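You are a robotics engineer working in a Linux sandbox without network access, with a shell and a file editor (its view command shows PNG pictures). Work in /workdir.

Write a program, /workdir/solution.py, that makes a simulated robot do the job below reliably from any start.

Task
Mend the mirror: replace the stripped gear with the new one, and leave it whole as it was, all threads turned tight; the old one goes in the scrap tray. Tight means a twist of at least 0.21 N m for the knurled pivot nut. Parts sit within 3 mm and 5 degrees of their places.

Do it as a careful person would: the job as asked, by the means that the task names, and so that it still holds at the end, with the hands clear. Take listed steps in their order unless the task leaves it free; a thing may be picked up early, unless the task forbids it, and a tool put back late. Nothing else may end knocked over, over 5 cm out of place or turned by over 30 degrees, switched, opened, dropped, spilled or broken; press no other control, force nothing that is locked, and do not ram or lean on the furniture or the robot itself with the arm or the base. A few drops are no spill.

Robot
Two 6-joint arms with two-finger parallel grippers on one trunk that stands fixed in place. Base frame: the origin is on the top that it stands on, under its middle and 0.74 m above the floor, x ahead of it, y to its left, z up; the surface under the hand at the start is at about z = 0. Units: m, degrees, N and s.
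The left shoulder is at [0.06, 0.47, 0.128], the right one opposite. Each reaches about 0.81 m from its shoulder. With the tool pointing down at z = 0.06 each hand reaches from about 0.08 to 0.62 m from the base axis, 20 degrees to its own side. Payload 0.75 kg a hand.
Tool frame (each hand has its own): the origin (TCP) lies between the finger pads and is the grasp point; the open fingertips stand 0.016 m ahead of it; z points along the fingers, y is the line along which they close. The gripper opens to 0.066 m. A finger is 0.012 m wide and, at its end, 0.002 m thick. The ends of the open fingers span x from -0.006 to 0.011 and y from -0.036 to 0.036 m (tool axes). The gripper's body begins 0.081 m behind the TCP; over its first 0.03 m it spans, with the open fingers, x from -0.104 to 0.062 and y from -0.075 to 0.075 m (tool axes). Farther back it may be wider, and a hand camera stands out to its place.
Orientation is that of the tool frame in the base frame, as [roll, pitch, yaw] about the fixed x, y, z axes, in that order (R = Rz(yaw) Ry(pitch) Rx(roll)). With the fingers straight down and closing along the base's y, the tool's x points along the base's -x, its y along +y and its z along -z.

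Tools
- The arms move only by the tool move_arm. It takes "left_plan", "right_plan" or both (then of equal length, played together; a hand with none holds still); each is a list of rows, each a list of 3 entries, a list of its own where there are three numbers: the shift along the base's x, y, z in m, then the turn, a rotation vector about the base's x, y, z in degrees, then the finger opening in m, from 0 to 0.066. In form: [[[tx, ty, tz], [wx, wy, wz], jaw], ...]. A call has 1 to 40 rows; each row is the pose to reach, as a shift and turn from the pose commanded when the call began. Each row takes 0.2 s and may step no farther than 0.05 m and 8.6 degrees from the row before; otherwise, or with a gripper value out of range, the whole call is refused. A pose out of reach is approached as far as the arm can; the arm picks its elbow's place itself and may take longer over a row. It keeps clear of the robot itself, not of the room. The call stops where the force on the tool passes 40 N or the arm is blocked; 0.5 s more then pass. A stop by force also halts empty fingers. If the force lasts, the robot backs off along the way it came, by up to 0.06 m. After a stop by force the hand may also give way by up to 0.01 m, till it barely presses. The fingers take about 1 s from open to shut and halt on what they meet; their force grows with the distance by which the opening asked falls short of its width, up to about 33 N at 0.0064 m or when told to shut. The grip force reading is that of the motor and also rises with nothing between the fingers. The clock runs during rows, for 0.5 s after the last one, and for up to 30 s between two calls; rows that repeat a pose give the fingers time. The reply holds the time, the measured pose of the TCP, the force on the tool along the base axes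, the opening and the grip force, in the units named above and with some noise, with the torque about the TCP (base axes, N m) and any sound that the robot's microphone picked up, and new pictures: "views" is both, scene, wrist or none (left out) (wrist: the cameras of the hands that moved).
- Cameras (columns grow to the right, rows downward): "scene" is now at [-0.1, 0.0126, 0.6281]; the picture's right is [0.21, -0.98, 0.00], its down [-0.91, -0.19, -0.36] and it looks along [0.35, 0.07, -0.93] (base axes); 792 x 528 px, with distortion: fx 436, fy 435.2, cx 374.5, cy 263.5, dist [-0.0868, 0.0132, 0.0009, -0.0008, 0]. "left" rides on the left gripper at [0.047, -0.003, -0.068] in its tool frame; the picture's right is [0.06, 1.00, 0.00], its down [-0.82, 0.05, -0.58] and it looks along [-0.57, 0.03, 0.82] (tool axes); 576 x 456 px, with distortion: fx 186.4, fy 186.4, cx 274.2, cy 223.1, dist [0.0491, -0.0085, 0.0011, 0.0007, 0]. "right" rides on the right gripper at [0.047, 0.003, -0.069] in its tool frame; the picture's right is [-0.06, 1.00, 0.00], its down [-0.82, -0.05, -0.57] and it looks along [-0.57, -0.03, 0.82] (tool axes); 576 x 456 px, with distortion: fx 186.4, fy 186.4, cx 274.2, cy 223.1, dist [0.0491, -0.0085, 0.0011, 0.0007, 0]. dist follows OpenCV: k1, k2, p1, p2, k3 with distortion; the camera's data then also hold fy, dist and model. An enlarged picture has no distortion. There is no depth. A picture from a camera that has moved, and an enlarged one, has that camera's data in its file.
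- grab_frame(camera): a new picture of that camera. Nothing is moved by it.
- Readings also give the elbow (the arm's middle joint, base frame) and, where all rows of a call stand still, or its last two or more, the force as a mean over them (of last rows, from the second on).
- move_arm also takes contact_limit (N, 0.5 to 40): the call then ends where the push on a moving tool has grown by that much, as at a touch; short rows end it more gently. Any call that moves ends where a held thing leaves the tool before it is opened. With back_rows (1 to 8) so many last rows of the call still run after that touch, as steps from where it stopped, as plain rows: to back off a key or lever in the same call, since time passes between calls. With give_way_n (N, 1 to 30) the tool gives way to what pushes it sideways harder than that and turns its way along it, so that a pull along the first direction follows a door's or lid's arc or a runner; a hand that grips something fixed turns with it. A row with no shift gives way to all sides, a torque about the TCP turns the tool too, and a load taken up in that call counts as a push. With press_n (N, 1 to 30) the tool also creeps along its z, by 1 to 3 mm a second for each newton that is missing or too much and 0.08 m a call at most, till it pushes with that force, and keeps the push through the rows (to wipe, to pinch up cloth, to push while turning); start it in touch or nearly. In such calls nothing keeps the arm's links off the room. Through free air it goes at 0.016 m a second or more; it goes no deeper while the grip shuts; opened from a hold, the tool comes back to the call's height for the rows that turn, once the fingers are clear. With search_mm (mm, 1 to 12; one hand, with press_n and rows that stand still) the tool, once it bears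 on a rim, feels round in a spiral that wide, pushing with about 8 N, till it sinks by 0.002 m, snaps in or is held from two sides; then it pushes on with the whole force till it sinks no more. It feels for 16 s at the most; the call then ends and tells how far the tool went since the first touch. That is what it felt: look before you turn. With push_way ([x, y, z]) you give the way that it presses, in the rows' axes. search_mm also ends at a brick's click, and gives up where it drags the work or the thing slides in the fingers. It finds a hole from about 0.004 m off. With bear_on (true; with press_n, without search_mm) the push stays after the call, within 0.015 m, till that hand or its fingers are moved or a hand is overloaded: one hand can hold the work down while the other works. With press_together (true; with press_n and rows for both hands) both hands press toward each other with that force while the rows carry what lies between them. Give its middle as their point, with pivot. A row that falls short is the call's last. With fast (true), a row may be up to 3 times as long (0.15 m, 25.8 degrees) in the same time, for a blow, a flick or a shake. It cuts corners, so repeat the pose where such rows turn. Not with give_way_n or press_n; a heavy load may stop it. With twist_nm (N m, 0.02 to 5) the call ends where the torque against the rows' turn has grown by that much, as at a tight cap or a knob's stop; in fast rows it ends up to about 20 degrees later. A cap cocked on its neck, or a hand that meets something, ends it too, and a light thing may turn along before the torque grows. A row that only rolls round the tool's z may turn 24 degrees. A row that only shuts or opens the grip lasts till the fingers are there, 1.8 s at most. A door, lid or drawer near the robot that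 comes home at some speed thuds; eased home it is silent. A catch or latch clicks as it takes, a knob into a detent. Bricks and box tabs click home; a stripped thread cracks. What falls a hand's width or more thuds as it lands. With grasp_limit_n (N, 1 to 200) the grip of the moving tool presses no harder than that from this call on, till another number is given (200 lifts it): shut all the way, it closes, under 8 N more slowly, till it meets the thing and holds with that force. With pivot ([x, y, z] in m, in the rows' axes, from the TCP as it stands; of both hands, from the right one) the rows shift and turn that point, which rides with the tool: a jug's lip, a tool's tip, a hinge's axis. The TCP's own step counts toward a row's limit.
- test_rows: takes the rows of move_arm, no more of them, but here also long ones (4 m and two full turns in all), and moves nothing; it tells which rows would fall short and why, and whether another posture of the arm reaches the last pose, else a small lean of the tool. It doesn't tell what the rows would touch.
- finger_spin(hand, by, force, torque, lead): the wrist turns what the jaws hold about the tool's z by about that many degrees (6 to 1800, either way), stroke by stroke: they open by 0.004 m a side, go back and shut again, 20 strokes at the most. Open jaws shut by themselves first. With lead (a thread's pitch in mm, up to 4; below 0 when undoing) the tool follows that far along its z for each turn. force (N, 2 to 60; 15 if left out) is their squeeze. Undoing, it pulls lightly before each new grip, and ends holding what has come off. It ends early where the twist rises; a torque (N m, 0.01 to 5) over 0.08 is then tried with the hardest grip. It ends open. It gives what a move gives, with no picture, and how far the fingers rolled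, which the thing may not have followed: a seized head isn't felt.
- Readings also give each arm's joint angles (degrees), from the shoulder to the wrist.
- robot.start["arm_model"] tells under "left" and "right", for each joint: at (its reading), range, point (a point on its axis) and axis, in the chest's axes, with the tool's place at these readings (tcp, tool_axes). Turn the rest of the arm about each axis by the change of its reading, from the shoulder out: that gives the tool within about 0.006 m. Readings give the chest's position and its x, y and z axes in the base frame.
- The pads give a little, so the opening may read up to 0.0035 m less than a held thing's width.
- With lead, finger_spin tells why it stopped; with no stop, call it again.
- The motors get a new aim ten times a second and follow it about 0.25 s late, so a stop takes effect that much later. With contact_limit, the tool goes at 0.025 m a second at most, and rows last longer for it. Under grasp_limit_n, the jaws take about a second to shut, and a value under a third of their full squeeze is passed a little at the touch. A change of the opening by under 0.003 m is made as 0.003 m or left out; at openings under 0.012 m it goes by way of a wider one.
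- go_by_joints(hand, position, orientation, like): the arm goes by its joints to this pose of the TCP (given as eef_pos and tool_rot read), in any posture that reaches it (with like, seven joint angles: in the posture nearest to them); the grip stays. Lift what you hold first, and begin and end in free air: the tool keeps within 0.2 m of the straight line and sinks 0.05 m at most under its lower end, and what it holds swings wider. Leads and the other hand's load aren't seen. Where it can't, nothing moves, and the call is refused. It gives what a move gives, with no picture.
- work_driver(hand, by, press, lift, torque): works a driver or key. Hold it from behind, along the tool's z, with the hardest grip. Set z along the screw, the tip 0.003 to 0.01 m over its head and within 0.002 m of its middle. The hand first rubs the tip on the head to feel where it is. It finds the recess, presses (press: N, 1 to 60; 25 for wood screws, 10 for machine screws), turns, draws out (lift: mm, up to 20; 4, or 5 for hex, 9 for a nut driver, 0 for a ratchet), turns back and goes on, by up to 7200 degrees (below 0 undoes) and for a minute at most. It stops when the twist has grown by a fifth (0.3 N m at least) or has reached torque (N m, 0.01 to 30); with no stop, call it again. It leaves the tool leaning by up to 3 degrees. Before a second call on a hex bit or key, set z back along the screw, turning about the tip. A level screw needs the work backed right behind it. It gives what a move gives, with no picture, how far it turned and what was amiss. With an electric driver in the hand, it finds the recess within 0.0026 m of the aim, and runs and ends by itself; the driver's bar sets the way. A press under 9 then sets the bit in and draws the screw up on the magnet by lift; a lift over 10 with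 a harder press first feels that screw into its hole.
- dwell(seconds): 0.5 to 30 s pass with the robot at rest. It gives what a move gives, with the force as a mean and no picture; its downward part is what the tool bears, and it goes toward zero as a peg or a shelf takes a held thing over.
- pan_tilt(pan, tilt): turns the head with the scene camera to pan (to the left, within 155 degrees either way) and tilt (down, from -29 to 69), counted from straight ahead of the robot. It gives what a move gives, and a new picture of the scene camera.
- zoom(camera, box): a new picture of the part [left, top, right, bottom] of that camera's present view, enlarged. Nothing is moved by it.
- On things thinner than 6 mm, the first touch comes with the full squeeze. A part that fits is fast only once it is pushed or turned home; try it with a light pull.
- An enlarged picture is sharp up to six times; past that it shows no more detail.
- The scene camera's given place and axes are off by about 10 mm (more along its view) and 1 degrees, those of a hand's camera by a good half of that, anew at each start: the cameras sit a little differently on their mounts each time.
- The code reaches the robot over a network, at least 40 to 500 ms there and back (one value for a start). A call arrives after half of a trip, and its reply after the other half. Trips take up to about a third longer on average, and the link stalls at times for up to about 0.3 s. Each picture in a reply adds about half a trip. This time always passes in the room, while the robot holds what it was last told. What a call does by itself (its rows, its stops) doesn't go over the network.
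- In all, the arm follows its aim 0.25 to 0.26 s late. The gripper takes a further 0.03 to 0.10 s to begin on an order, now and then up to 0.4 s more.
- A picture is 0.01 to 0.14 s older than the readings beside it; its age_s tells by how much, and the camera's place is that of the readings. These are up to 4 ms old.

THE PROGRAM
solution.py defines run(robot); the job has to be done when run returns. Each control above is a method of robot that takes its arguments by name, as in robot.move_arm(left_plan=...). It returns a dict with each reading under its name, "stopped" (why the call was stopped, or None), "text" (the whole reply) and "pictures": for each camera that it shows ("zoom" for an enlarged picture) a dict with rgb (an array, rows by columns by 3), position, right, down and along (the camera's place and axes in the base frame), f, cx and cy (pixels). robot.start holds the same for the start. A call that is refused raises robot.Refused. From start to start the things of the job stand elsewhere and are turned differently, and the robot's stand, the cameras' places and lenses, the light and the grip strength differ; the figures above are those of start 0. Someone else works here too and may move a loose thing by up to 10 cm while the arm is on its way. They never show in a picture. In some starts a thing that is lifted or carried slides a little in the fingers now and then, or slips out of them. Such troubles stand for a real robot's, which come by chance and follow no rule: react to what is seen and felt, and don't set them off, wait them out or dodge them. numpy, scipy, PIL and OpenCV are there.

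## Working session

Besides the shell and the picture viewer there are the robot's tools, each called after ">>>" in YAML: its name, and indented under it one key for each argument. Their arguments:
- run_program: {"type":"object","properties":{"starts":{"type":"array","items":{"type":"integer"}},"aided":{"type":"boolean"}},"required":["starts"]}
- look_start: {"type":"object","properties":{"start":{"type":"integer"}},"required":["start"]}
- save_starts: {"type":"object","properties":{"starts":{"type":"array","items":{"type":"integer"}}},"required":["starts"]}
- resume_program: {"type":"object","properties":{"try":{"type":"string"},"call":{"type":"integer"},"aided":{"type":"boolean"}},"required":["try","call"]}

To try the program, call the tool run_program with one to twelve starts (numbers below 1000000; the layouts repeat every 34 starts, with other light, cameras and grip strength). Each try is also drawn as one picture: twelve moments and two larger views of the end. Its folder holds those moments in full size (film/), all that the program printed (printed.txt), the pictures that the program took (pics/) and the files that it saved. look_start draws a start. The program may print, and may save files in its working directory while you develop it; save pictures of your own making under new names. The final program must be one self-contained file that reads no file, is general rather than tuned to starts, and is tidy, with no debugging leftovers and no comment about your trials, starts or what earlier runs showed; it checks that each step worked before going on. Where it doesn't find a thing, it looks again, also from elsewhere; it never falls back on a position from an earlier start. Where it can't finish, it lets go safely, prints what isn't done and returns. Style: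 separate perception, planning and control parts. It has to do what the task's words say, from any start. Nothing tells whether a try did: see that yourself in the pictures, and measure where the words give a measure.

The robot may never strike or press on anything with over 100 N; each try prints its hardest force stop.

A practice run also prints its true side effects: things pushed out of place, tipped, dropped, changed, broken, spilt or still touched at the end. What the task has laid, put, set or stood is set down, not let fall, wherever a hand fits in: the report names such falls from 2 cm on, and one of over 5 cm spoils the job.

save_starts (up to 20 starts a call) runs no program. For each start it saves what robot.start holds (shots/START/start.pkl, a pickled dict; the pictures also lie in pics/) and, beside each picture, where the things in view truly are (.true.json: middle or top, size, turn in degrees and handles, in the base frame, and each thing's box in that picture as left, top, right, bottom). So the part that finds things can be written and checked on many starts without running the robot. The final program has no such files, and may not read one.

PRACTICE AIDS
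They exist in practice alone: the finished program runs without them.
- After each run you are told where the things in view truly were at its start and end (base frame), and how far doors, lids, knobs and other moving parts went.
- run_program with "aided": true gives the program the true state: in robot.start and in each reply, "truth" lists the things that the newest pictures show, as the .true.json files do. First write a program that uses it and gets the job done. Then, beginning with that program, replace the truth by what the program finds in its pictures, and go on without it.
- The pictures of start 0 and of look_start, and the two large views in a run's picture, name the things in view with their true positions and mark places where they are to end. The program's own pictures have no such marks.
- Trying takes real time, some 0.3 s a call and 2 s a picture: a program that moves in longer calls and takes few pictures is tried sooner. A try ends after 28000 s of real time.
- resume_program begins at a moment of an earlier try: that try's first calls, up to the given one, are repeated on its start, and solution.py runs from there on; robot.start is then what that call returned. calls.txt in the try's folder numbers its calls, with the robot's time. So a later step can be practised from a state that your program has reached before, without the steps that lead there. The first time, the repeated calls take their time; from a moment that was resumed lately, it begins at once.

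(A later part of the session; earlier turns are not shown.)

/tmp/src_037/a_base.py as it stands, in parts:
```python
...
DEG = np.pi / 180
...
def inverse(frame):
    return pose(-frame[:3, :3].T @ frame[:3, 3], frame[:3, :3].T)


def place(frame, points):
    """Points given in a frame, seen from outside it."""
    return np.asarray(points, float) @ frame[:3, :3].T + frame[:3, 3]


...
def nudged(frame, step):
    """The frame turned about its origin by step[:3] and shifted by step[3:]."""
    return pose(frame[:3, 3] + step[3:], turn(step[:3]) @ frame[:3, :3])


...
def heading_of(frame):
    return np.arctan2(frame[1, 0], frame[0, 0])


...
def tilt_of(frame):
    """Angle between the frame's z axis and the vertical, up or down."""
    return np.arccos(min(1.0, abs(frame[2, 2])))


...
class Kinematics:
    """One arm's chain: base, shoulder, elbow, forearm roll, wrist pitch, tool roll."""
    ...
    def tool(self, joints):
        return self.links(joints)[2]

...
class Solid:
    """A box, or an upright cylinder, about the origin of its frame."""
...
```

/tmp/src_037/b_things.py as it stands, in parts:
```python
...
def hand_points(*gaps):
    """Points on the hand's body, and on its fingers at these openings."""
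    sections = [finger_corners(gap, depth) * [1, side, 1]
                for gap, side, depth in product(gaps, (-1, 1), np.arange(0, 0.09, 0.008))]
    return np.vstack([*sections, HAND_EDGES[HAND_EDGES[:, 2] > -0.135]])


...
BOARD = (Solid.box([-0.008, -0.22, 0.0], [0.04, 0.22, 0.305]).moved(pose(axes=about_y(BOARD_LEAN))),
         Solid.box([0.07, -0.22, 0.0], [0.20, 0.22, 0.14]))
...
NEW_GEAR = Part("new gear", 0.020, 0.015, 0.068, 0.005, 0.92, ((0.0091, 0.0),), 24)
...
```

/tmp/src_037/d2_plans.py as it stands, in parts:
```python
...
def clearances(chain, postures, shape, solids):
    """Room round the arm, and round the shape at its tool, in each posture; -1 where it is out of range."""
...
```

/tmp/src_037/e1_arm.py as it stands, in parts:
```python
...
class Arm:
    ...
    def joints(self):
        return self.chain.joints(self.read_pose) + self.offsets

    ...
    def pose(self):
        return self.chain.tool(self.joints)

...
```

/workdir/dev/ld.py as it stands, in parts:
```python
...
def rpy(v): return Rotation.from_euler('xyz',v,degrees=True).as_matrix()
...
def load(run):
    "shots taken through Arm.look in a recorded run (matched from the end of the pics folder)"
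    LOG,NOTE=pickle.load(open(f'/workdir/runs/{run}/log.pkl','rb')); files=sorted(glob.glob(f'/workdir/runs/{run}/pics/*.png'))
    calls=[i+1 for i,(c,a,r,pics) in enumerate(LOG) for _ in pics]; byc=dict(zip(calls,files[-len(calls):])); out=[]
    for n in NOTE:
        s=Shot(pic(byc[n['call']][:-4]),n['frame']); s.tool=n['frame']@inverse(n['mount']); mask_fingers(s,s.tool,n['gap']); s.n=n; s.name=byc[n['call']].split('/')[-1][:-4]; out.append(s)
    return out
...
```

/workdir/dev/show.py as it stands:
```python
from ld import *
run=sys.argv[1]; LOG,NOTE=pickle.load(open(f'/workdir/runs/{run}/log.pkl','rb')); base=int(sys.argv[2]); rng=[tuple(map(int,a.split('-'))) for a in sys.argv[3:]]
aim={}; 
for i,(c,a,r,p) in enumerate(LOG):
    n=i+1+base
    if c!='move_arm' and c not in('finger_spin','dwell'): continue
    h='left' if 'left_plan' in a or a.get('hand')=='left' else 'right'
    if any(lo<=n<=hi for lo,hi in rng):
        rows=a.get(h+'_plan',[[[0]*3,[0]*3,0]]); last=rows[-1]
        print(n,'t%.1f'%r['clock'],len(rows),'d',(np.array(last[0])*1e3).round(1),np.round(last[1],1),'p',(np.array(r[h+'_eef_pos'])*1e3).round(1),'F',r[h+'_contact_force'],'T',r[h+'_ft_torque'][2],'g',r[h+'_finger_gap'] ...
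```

```bash
cd /workdir; rm -rf /tmp/src_037; cp -r src /tmp/src_037; for r in 165 29 130; do echo == $r; awk '/== put on the new gear/,/== put on the thrust/' runs/037_start$r/notes.txt | grep -vE "feel|SHORT test" | cut -c1-150 | head -32; done; grep -c "SHORT test" runs/037_*/notes.txt
```

```text
== 165
== put on the new gear call 192 t 296.3
[209] TROUBLE no hand can get at the new gear
[214] search new gear 0.88/144 [ 0.   0.  -0.7] deg [0.5 0.1 0.3] mm [0.0377 0.337  0.    ]
[227] find new gear 0.84/144 [0.  0.  0.3] deg [-0.2 -1.7  2.1] mm
[229] find new gear 0.94/144 [-0.  -0.  -0.1] deg [ 0.2 -0.6  0.3] mm
[243] load new gear 0.96/130 [-0.1  0.8 -0.2] deg [-0.  0. -0.] mm
[244] spot tray 0.9727
[245] STOP stopped in row 4 (left hand): the held thing left the tool; the commanded pose is now the measured one
[246] TROUBLE the new gear slipped from the fingers
[251] search new gear 1.00/144 [-0.   0.   2.9] deg [-0.1 -0.5  0.6] mm [0.0198 0.3359 0.    ]
[254] find new gear 1.00/144 [-0.   0.   0.1] deg [ 0.9 -1.5  1.5] mm
[256] find new gear 0.99/144 [-0.   0.  -0.1] deg [ 0.2 -0.7  0.4] mm
[263] load new gear 0.94/124 [  1.9   0.5 -15.1] deg [-0.2  0.1 -0.3] mm
[264] spot tray 0.9727
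[267] load new gear 0.94/125 [ 0.3  6.3 -5. ] deg [ 2.  -0.   4.7] mm
[274] rest new gear 0.0020
[279] find new gear 0.92/144 [ 0.  -0.  -0.2] deg [-0.9 -0.2  1.8] mm
[281] find new gear 0.97/144 [-0.   0.   0.1] deg [0.7 0.1 0.4] mm
[286] load new gear 0.94/125 [-0.3  0.4 -0.5] deg [-0.5 -0.  -0.3] mm
[286] square [-0.1  0.6 -0. ] deg [0.7 0.5 0. ] mm
[288] load new gear 0.93/124 [-0.  -0.1 -0.4] deg [ 0.  -0.  -0.1] mm
[288] square [-0.   0.6 -0. ] deg [ 0.7  0.5 -0.1] mm
[319] fed -0.4000 19.7000 [-0.3 -0.1 -0.1] deg [ 0.5 -0.6  0. ] mm
[325] sight post  0.83/602 [-0.  0.  0.] deg [-0.1 -0.   0. ] mm
[325] on post new gear 1.4000 0.0000
== put on the thrust ring call 325 t 445.1
== 29
== put on the new gear call 178 t 272.9
[181] find new gear 0.83/144 [-0.  -0.   0.3] deg [ 8.7  7.5 -0.7] mm
[182] SHORT move_arm row 5 (row 5: the arm would meet the robot's body; short by 0.009 m and 0.0 degrees)
[182] TROUBLE the left hand is held up on its way to a part
[190] find new gear 0.19/144 [-0.   0.   3.9] deg [ -9.8 -28.6   4.9] mm
[190] TROUBLE the new gear is not where it was
[195] search new gear 0.93/144 [ 0. -0.  2.] deg [-0.8 -1.9 -3.9] mm [0.0275 0.2944 0.    ]
[198] find new gear 0.90/144 [0.  0.  0.1] deg [ 0.4  0.2 -0.4] mm
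[200] find new gear 0.84/144 [-0.  -0.   0.5] deg [ 0.2 -1.3  1.5] mm
[205] load new gear 0.85/124 [-0.5 -0.2 -0.8] deg [ 0.1  0.1 -0.1] mm
[205] square [-0.5  0.1  0. ] deg [ 0.3  0.1 -0.7] mm
[207] load new gear 0.85/124 [  0.   -0.9 -15. ] deg [-0.2  0.   0. ] mm
[207] square [-0.4  0.9  0. ] deg [ 0.4 -0.  -0.7] mm
[235] fed 0.5000 16.7000 [-0.  -0.2 -0.2] deg [ 0.7 -0.7 -0. ] mm
[241] sight post  0.78/611 [-0.  -0.  -0.1] deg [0.2 0.2 0.3] mm
[241] on post new gear 1.3876 0.0000
== put on the thrust ring call 241 t 342.2
== 130
== put on the new gear call 192 t 319.8
[192] TROUBLE no hand can get at the new gear
[197] search new gear 0.91/144 [-0.  -0.   0.3] deg [-0.9  7.2 -1.3] mm [0.0972 0.3467 0.    ]
[200] find new gear 0.93/144 [-0.  -0.   0.2] deg [ 0.7 -1.5  0.7] mm
[200] TROUBLE the hand has no room at the new gear
[205] find new gear 0.89/144 [-0.   0.   0.1] deg [0.5 0.3 0. ] mm
[207] find new gear 0.88/144 [-0.  0. -0.] deg [ 1.2 -0.7  0.6] mm
[225] load new gear 0.84/124 [  2.2   0.5 -15.2] deg [-0.2  0.1 -0.4] mm
[226] spot tray 0.9727
[228] load new gear 0.89/124 [ 0.9 -0.1 -3.1] deg [-0.4 -0.1  0.3] mm
[237] rest new gear 0.0003
[242] find new gear 0.94/144 [-0.  -0.   2.7] deg [-1.   1.   2.7] mm
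[244] find new gear 0.92/144 [ 0. -0.  0.] deg [ 0.5 -0.5  0.6] mm
[251] load new gear 0.96/126 [ -0.1   0.7 -14.9] deg [-0.3  0.   0.1] mm
[251] square [-0.7  0.2 -0. ] deg [-0.   0.  -0.2] mm
[253] load new gear 0.94/128 [ 0.  -0.4  0. ] deg [-0.1 -0.   0.1] mm
[253] square [-0.4  0.1  0. ] deg [-0.   0.1 -0.2] mm
[285] fed -0.0000 18.1000 [-0.3 -0.1 -0.2] deg [ 0.6 -1.2  0. ] mm
[291] sight post  0.82/619 [ 0.  -0.   0.1] deg [0.2 0.1 0.2] mm
[291] on post new gear 1.4000 0.0000
== put on the thrust ring call 291 t 465.5
runs/037_start130/notes.txt:0
runs/037_start131/notes.txt:2
runs/037_start164/notes.txt:0
runs/037_start165/notes.txt:27
runs/037_start29/notes.txt:3
runs/037_start66/notes.txt:0
runs/037_start96/notes.txt:2
runs/037_start97/notes.txt:5
```

View /workdir/runs/037_start131/film.png

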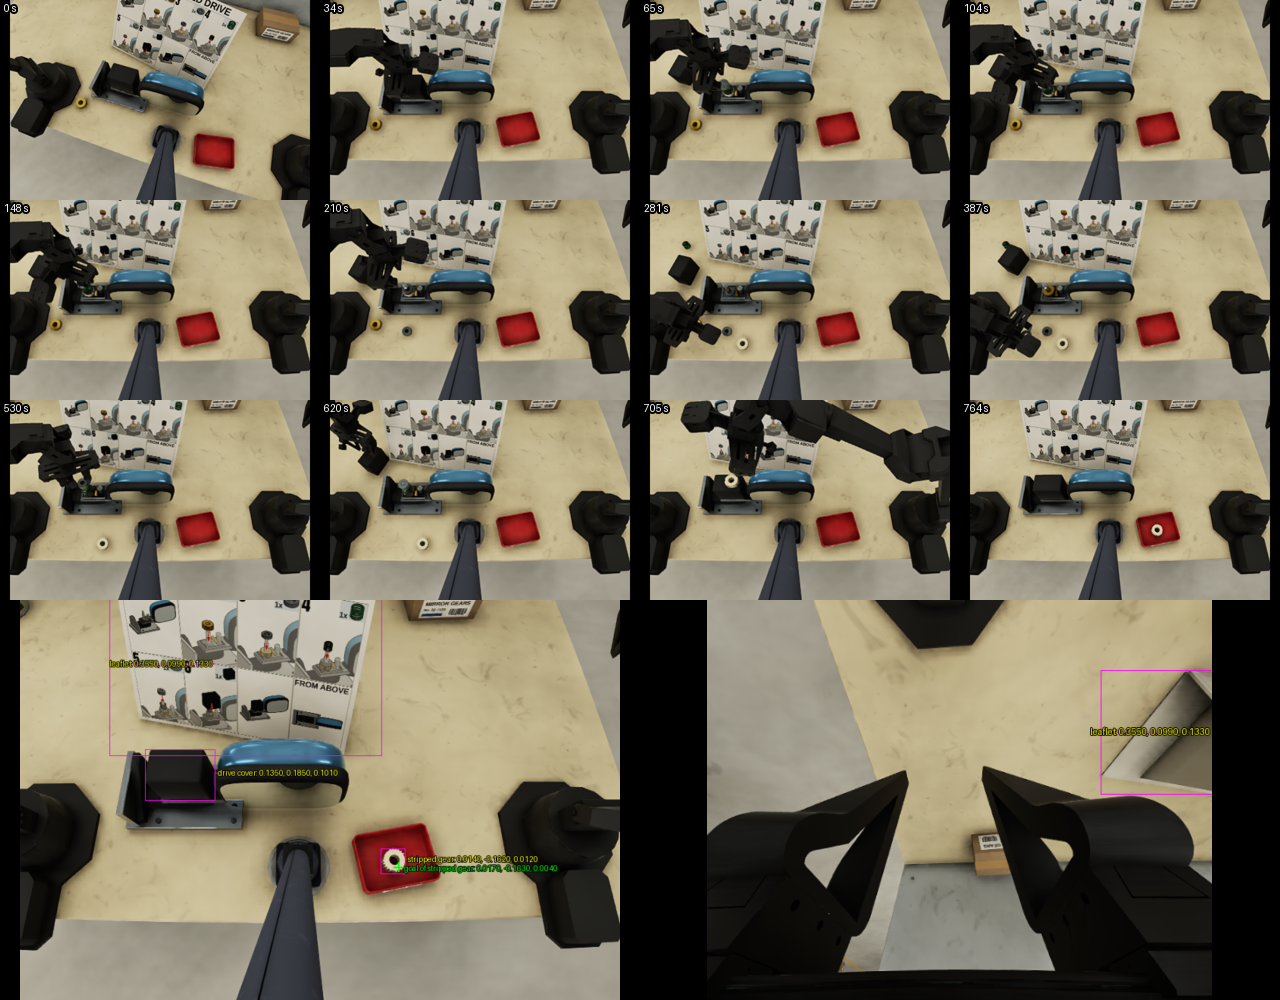

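```bash
cd /workdir && cat dev/addlay.py; grep -n "def spot_board" -A32 src/c3_scene.py; cat > /tmp/t25.py <<'E'
import sys; sys.path.insert(0,'/workdir/dev')
from ld import *
for run in sys.argv[1:]:
    LOG,NOTE=pickle.load(open(f'/workdir/runs/{run}/log.pkl','rb')); S=pickle.load(open(f'/workdir/runs/{run}/states.pkl','rb'))
    st=pickle.loads(S[max(S)]); sol=[Solid(*s) for s in st['clutter']]
    if not sol: print(run,'no board'); continue
    board=sol[1].frame@inverse(BOARD[1].frame); print(run,'board',board[:2,3].round(3),np.degrees(heading_of(board)).round(1),'mid',place(board,[.0965,0,0])[:2].round(3),'mirror',st['mirror'][:2,3].round(3))
    off={h:s['offsets'] for h,s in zip(('left','right'),st['hands'])}; last={}; out=[]
    for i,(c,a,r,p) in enumerate(LOG):
        for h in('left','right'):
            if h+'_eef_pos' not in r: continue
            now=pose(r[h+'_eef_pos'],rpy(r[h+'_tool_rot']))
            if c=='move_arm' and h+'_plan' in a and h in last:
                K=Kinematics(1 if h=='left' else -1); P=[K.joints(nudged(last[h],np.r_[np.array(w)*DEG,t]))+off[h] for t,w,j in a[h+'_plan']]
                room=clearances(K,P,hand_points(r[h+'_finger_gap']),sol); room[room==-1]=1; k=room.argmin()
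                if room[k]<.02: out.append((round(1e3*room[k]),i+1,h[0],(K.tool(P[k])[:3,3]).round(2).tolist(),r[h+'_contact_force']))
            last[h]=now
    for o in sorted(out)[:6]: print('   ',o)
E
python /tmp/t25.py 037_start131 037_start97 037_start165 037_start29
```

```text
"add layouts as perceived in runs: addlay.py RUN..."
exec(open('/workdir/dev/ld.py').read())
L=pickle.load(open('dev/layouts.pkl','rb'))
if not isinstance(L,dict): L=dict(enumerate(L))
for run in sys.argv[1:]:
    k=int(run.split('start')[1])%34; st=pickle.load(open(f'runs/{run}/states.pkl','rb')); d=pickle.loads(st[min(st)])
    board=levelled(d['clutter'][1][0]@inverse(BOARD[1].frame)) if d['clutter'] else None
    L[k]=(levelled(d['mirror']),d['tray'],levelled(d['lying']['new gear']),board)
    print(k,*[None if f is None else (f[:2,3].round(3),round(np.degrees(heading_of(f)))) for f in L[k]])
pickle.dump(L,open('dev/layouts.pkl','wb'))
104:def spot_board(shot, mirror):
105-    """The pose of the leaflet's board beside the mirror, or None: a printed sheet with table round its foot."""
106-    colours, shot = Colours(shot), shot.without([*ROBOT_BODY, HEAD.moved(mirror)], 0.005)
107-    sheet = (cv2.dilate(colours.print.astype(np.uint8), np.ones((35, 35))) > 0) & ~colours.table
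108-    across, heights = np.linspace(-0.2, 0.2, 9), [0.01, 0.05, 0.1, 0.15]
109-    inside = grid([0.0], across, heights) @ about_y(-BOARD_LEAN)
110-    outside = np.vstack([grid([0.0], [-0.225, 0.225], heights) @ about_y(-BOARD_LEAN), grid([-0.015], across, [0.0])])
111-    matches = []
112-    for side in (-1, 1):
113-        places = place(mirror, grid(np.arange(-0.35, 0.351, 0.01), side * np.arange(0.08, 0.5, 0.01), [0.0]))
114-        matches.append(best_match(shot, places, heading_of(mirror) + side * np.arange(60, 121, 4) * DEG,
115-                                  lambda frame: [(inside, sheet), (outside, colours.table)]))
116-    share, frame = max(matches, key=lambda match: match[0])
117-    note("spot board", [round(m[0], 2) for m in matches])
118-    if share < 0.65:
119-        return None
120-    guesses = [frame @ upright([0, 0, 0], angle) for angle in np.arange(-14, 15, 2) * DEG]
121-    fit = search_outline(shot, board_outline, guesses, (0.07, 0.0), [0.02, 0.02, 0.05, 0.02, 0.02, 0.003], 2.0)[0]
122-    note("board", fit, frame)
123-    return levelled(fit.frame)
124-
125-
126-def spot_table_edge(shot, mirror, solids):
127-    """The table's edge beside the mirror, as a frame with x outward, or None: the line where its warm colour ends."""
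128-    warmth, shot = Colours(shot).warmth, shot.without(solids, 0.005)
129-    outward, along = np.arange(0.08, 0.4, 0.004), np.arange(-0.5, 0.5, 0.01)
130-    steepest, edge = 0.035, None
131-    for side, angle in product((-90, 90), range(-6, 7)):
132-        frame = mirror @ upright([0.08, 0, 0], (side + angle) * DEG)
133-        pixels = shot.project(place(frame, grid(outward, along, [0.0]))).reshape(len(outward), len(along), 2)
134-        seen = np.ma.array(warmth[shot.cells(pixels)], mask=~shot.shows(pixels))
135-        drops = seen[:-4] - seen[4:]
136-        drops = np.ma.median(drops, 1).filled(0.0) * (drops.count(1) > 25)
037_start131 board [0.275 0.147] -16.5 mid [0.368 0.12 ] mirror [0.141 0.207]
    (11, 453, 'l', [0.29, 0.37, 0.06], [3.8, -1.5, 1.5])
    (13, 454, 'l', [0.29, 0.37, 0.07], [-0.9, -0.2, 1.6])
    (14, 455, 'l', [0.29, 0.37, 0.07], [2.9, -1.1, 3.9])
    (16, 456, 'l', [0.29, 0.37, 0.07], [5.2, -3.4, -0.7])
037_start97 board [0.285 0.138] -10.6 mid [0.38 0.12] mirror [0.142 0.206]
    (10, 246, 'l', [0.26, 0.26, 0.02], [-0.3, -1.1, 3.5])
    (11, 244, 'l', [0.26, 0.26, 0.03], [-1.7, 1.6, 3.7])
    (12, 245, 'l', [0.26, 0.26, 0.02], [0.0, -0.3, 4.8])
    (13, 243, 'l', [0.26, 0.26, 0.03], [1.5, -0.9, 4.1])
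    (13, 247, 'l', [0.26, 0.26, 0.02], [3.0, -1.4, 8.4])
    (14, 241, 'l', [0.26, 0.26, 0.04], [-2.6, 2.9, 2.1])
037_start165 board [0.265 0.146] -13.0 mid [0.359 0.125] mirror [0.134 0.204]
    (18, 283, 'l', [0.38, 0.44, 0.02], [0.6, -0.8, -0.7])
    (18, 284, 'l', [0.38, 0.44, 0.02], [0.5, -0.2, -0.3])
    (19, 275, 'l', [0.38, 0.44, 0.03], [2.5, 0.3, 3.6])
    (19, 285, 'l', [0.38, 0.44, 0.03], [-4.8, 0.2, -3.9])
037_start29 board [0.282 0.141] -12.6 mid [0.376 0.12 ] mirror [0.141 0.209]
```

```bash
cd /workdir && awk '/== put on the drive cover/,/== lay/' runs/037_start131/notes.txt | grep -vE "feel" | cut -c1-150 | head -8; awk '/== take off the drive cover/,/== take off the pivot nut/' runs/037_start131/notes.txt | grep -vE "feel" | cut -c1-150; python dev/show.py 037_start131 0 449-459 | cut -c1-150; python - <<'E'
import sys; sys.path.insert(0,'/workdir/dev')
from ld import *
LOG,NOTE=pickle.load(open('/workdir/runs/037_start131/log.pkl','rb'))
prev=None
for n in NOTE:
    c=n['lying'].get('drive cover')
    if c is not None:
        v=(c[:3,3].round(3).tolist(),round(np.degrees(heading_of(c))))
        if v!=prev: print(n['call'],v); prev=v
E
ls runs/037_start131/pics | grep -E "scene" | tr '\n' ' '
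```

```text
== put on the drive cover call 447 t 610.1
[449] find drive cover 1.00/154 [-0.  -0.  -8.8] deg [ 44.7 -29.   -0.3] mm
[451] find drive cover 1.00/192 [-0.  -0.   0.1] deg [0.  0.3 1.4] mm
[457] load drive cover 1.00/164 [ 0.3  0.3 -0. ] deg [-0.1 -0.3 -0.2] mm
[457] square [ 0.3 -0.3  0. ] deg [-0.5 -0.1 -0.4] mm
[459] load drive cover 0.97/164 [0. 0. 0.] deg [ 0.  -0.1  0. ] mm
[459] square [ 0.3 -0.3  0. ] deg [-0.5 -0.1 -0.3] mm
[472] SOUND snap
== take off the drive cover call 20 t 27.8
[22] sight post  0.92/241 [-0. -0.  0.] deg [ 0.1  0.1 -0. ] mm
[22] on post drive cover 1.2687 0.0000
[28] SOUND pop
[29] load drive cover 0.97/165 [0.4 0.4 0.2] deg [-0.3 -0.3 -0.7] mm
[30] spot tray 0.9727
[33] load drive cover 1.00/165 [ 0.1 -0.  -0. ] deg [-0.  -0.1 -0. ] mm
[40] rest drive cover 0.0012
== take off the pivot nut call 43 t 59.4
450 t618.7 8 d [ 45.2 -28.  -50.3] [-0.  -0.  -8.6] p [280.6 370.8 100.6] F [-1.1, -0.7, -2.3] T 0.0 g 0.0658 0.0 roll 0.0  
452 t620.4 3 d [ 0.5 -0.   2.6] [-0.1 -0.2  0.2] p [282.  370.5 104.4] F [0.5, -0.7, -0.4] T -0.05 g 0.0658 0.1 roll 0.1  
453 t622.6 8 d [ -0.   -0.1 -40. ] [0.1 0.  0.1] p [282.5 369.9  64.4] F [3.8, -1.5, 1.5] T -0.03 g 0.0658 0.2 roll 0.0  
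454 t623.8 3 d [-0.6  0.4  0. ] [ 0.1 -0.  -0. ] p [281.  370.6  64.5] F [-0.9, -0.2, 1.6] T 0.05 g 0.0658 0.0 roll 0.0  
455 t625.5 1 d [0. 0. 0.] [0. 0. 0.] p [281.2 370.8  64.2] F [2.9, -1.1, 3.9] T -0.03 g 0.055 33.2 roll 0.0 {'grasp_limit_n': 200} 
456 t627.5 7 d [-0.   0.2 24.7] [ 0.  -0.  -0.1] p [281.4 371.1  88.2] F [5.2, -3.4, -0.7] T -0.02 g 0.055 32.8 roll 0.1  
458 t632.1 19 d [-145.4 -180.2  122.3] [ -0.1  -0.2 -65.8] p [138.3 191.1 209.6] F [-0.8, 3.9, -2.8] T -0.02 g 0.055 33.2 roll -15.0  
45 ([0.241, 0.4, 0.0], -15)
451 ([0.286, 0.371, -0.0], -24)
000_scene.json 000_scene.png 012_scene.json 012_scene.png 022_scene.json 022_scene.png 035_scene.json 035_scene.png 124_scene.json 124_scene.png 147_scene.json 147_scene.png 170_scene.json 170_scene.png 196_scene.json 196_scene.png 234_scene.json 234_scene.png 532_scene.json 532_scene.png 564_scene.json 564_scene.png 
```

```bash
cd /workdir && python - <<'E'
import sys; sys.path.insert(0,'/workdir/dev')
from ld import *
for k in (29,97,96,131,130,165,164):
    LOG,NOTE=pickle.load(open(f'/workdir/runs/037_start{k}/log.pkl','rb'))
    out=[]
    for n in NOTE:
        if n['load']=='new gear' and n['tag']=='put on the new gear':
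            g=n['grip']; out.append('%d: mid %s tilt %.0f gap %.1f'%(n['call'],(1e3*place(g,NEW_GEAR.middle)).round(1).tolist(),np.degrees(tilt_of(g)),1e3*n['gap']))
    print(k,*out[:5],sep='\n    ')
E
python dev/show.py 037_start165 0 240-246 260-268 | cut -c1-170
```

```text
29
    205: mid [2.1, -0.0, 12.8] tilt 0 gap 38.9
    207: mid [2.3, 0.0, 12.8] tilt 1 gap 38.9
97
    219: mid [6.2, 0.0, 17.8] tilt 8 gap 39.6
    223: mid [6.2, 0.0, 17.5] tilt 8 gap 39.6
    249: mid [1.6, -0.0, 12.3] tilt 0 gap 39.6
    251: mid [1.6, 0.1, 12.3] tilt 1 gap 39.6
96
    215: mid [7.3, -0.0, 13.4] tilt 8 gap 39.6
    218: mid [7.1, 0.0, 13.2] tilt 8 gap 39.6
    239: mid [3.0, -0.0, 14.2] tilt 0 gap 38.9
    241: mid [2.7, 0.0, 14.5] tilt 1 gap 38.9
131
    204: mid [5.6, 0.0, 19.5] tilt 16 gap 39.5
    207: mid [5.6, 0.1, 19.3] tilt 15 gap 39.5
    225: mid [2.6, -0.0, 14.3] tilt 0 gap 39.0
    227: mid [3.0, 0.1, 14.1] tilt 1 gap 39.0
130
    225: mid [6.6, -0.0, 13.6] tilt 8 gap 39.5
    228: mid [6.4, 0.1, 13.2] tilt 8 gap 39.2
    251: mid [2.5, 0.0, 13.2] tilt 0 gap 39.5
    253: mid [2.1, 0.1, 13.3] tilt 1 gap 39.5
165
    243: mid [6.1, 0.0, 17.6] tilt 16 gap 39.5
    263: mid [1.3, -0.0, 13.0] tilt 8 gap 39.1
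    267: mid [1.0, 0.1, 12.7] tilt 8 gap 38.4
    286: mid [1.8, 0.0, 13.8] tilt 0 gap 38.8
    288: mid [1.2, -0.0, 13.5] tilt 1 gap 38.8
164
    207: mid [8.2, 0.0, 14.8] tilt 7 gap 39.4
    210: mid [7.9, 0.1, 15.0] tilt 7 gap 39.4
    232: mid [1.4, -0.0, 15.2] tilt 0 gap 38.6
    234: mid [1.2, -0.1, 15.3] tilt 0 gap 38.6
240 t328.9 3 d [-0.8 -3.1  4.7] [-0.8  0.3  0.3] p [ 36.6 331.8  24.2] F [-2.5, -6.7, -0.9] T -0.02 g 0.0581 0.1 roll -8.3  
241 t330.7 1 d [0. 0. 0.] [0. 0. 0.] p [ 36.6 331.9  24.1] F [-1.5, -0.7, 1.5] T 0.03 g 0.0395 33.0 roll -8.2 {'grasp_limit_n': 200} 
242 t332.7 7 d [-0.3  0.1 24.3] [-0.1  0.1  0. ] p [ 36.5 332.4  49.3] F [0.1, 1.8, -1.5] T 0.05 g 0.0395 32.9 roll -8.8  
245 t338.3 36 d [349.7 121.9  15.8] [ -0.6  -1.  145.5] p [ 36.7 330.9 139.9] F [0.3, 0.9, -0.2] T 0.01 g 0.0 25.8 roll -10.4  stopped in row 4 (left hand): the held t
246 t339.9 1 d [0. 0. 0.] [0. 0. 0.] p [ 36.7 330.9 139.9] F [0.3, 0.8, -0.3] T 0.02 g 0.0578 0.0 roll -10.4  
260 t357.5 3 d [ 0.5 -0.  -0.5] [ 0.1 -0.1 -0.1] p [ 23.1 336.8  20.4] F [-0.5, -1.5, -1.4] T 0.03 g 0.0578 0.0 roll -7.7  
261 t359.2 1 d [0. 0. 0.] [0. 0. 0.] p [ 23.1 336.6  20.5] F [-0.3, -1.5, -0.2] T 0.03 g 0.0391 33.7 roll -7.1 {'grasp_limit_n': 200} 
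262 t361.2 7 d [ 0.   0.2 24.6] [ 0.  -0.2  0. ] p [ 22.7 337.1  45.9] F [0.3, 2.2, -0.9] T 0.04 g 0.0391 32.6 roll -7.0  
265 t376.9 40 d [355.9 113.7  77. ] [  0.9   0.2 161.6] p [373.5 449.5 123.9] F [1.3, 0.0, 2.8] T -0.02 g 0.0384 31.2 roll 44.8  
266 t378.5 5 d [  1.7  -0.2 -61.7] [ 0.2 -0.8  0. ] p [375.8 449.3  57.3] F [-2.3, 0.6, -2.5] T 0.01 g 0.0384 30.8 roll 43.4  
268 t380.6 4 d [  0.1  -0.7 -13. ] [ 4.3 -4.7 -4.7] p [376.5 446.9  44.4] F [2.3, -1.1, -0.4] T -0.03 g 0.0384 30.7 roll 44.2  
```

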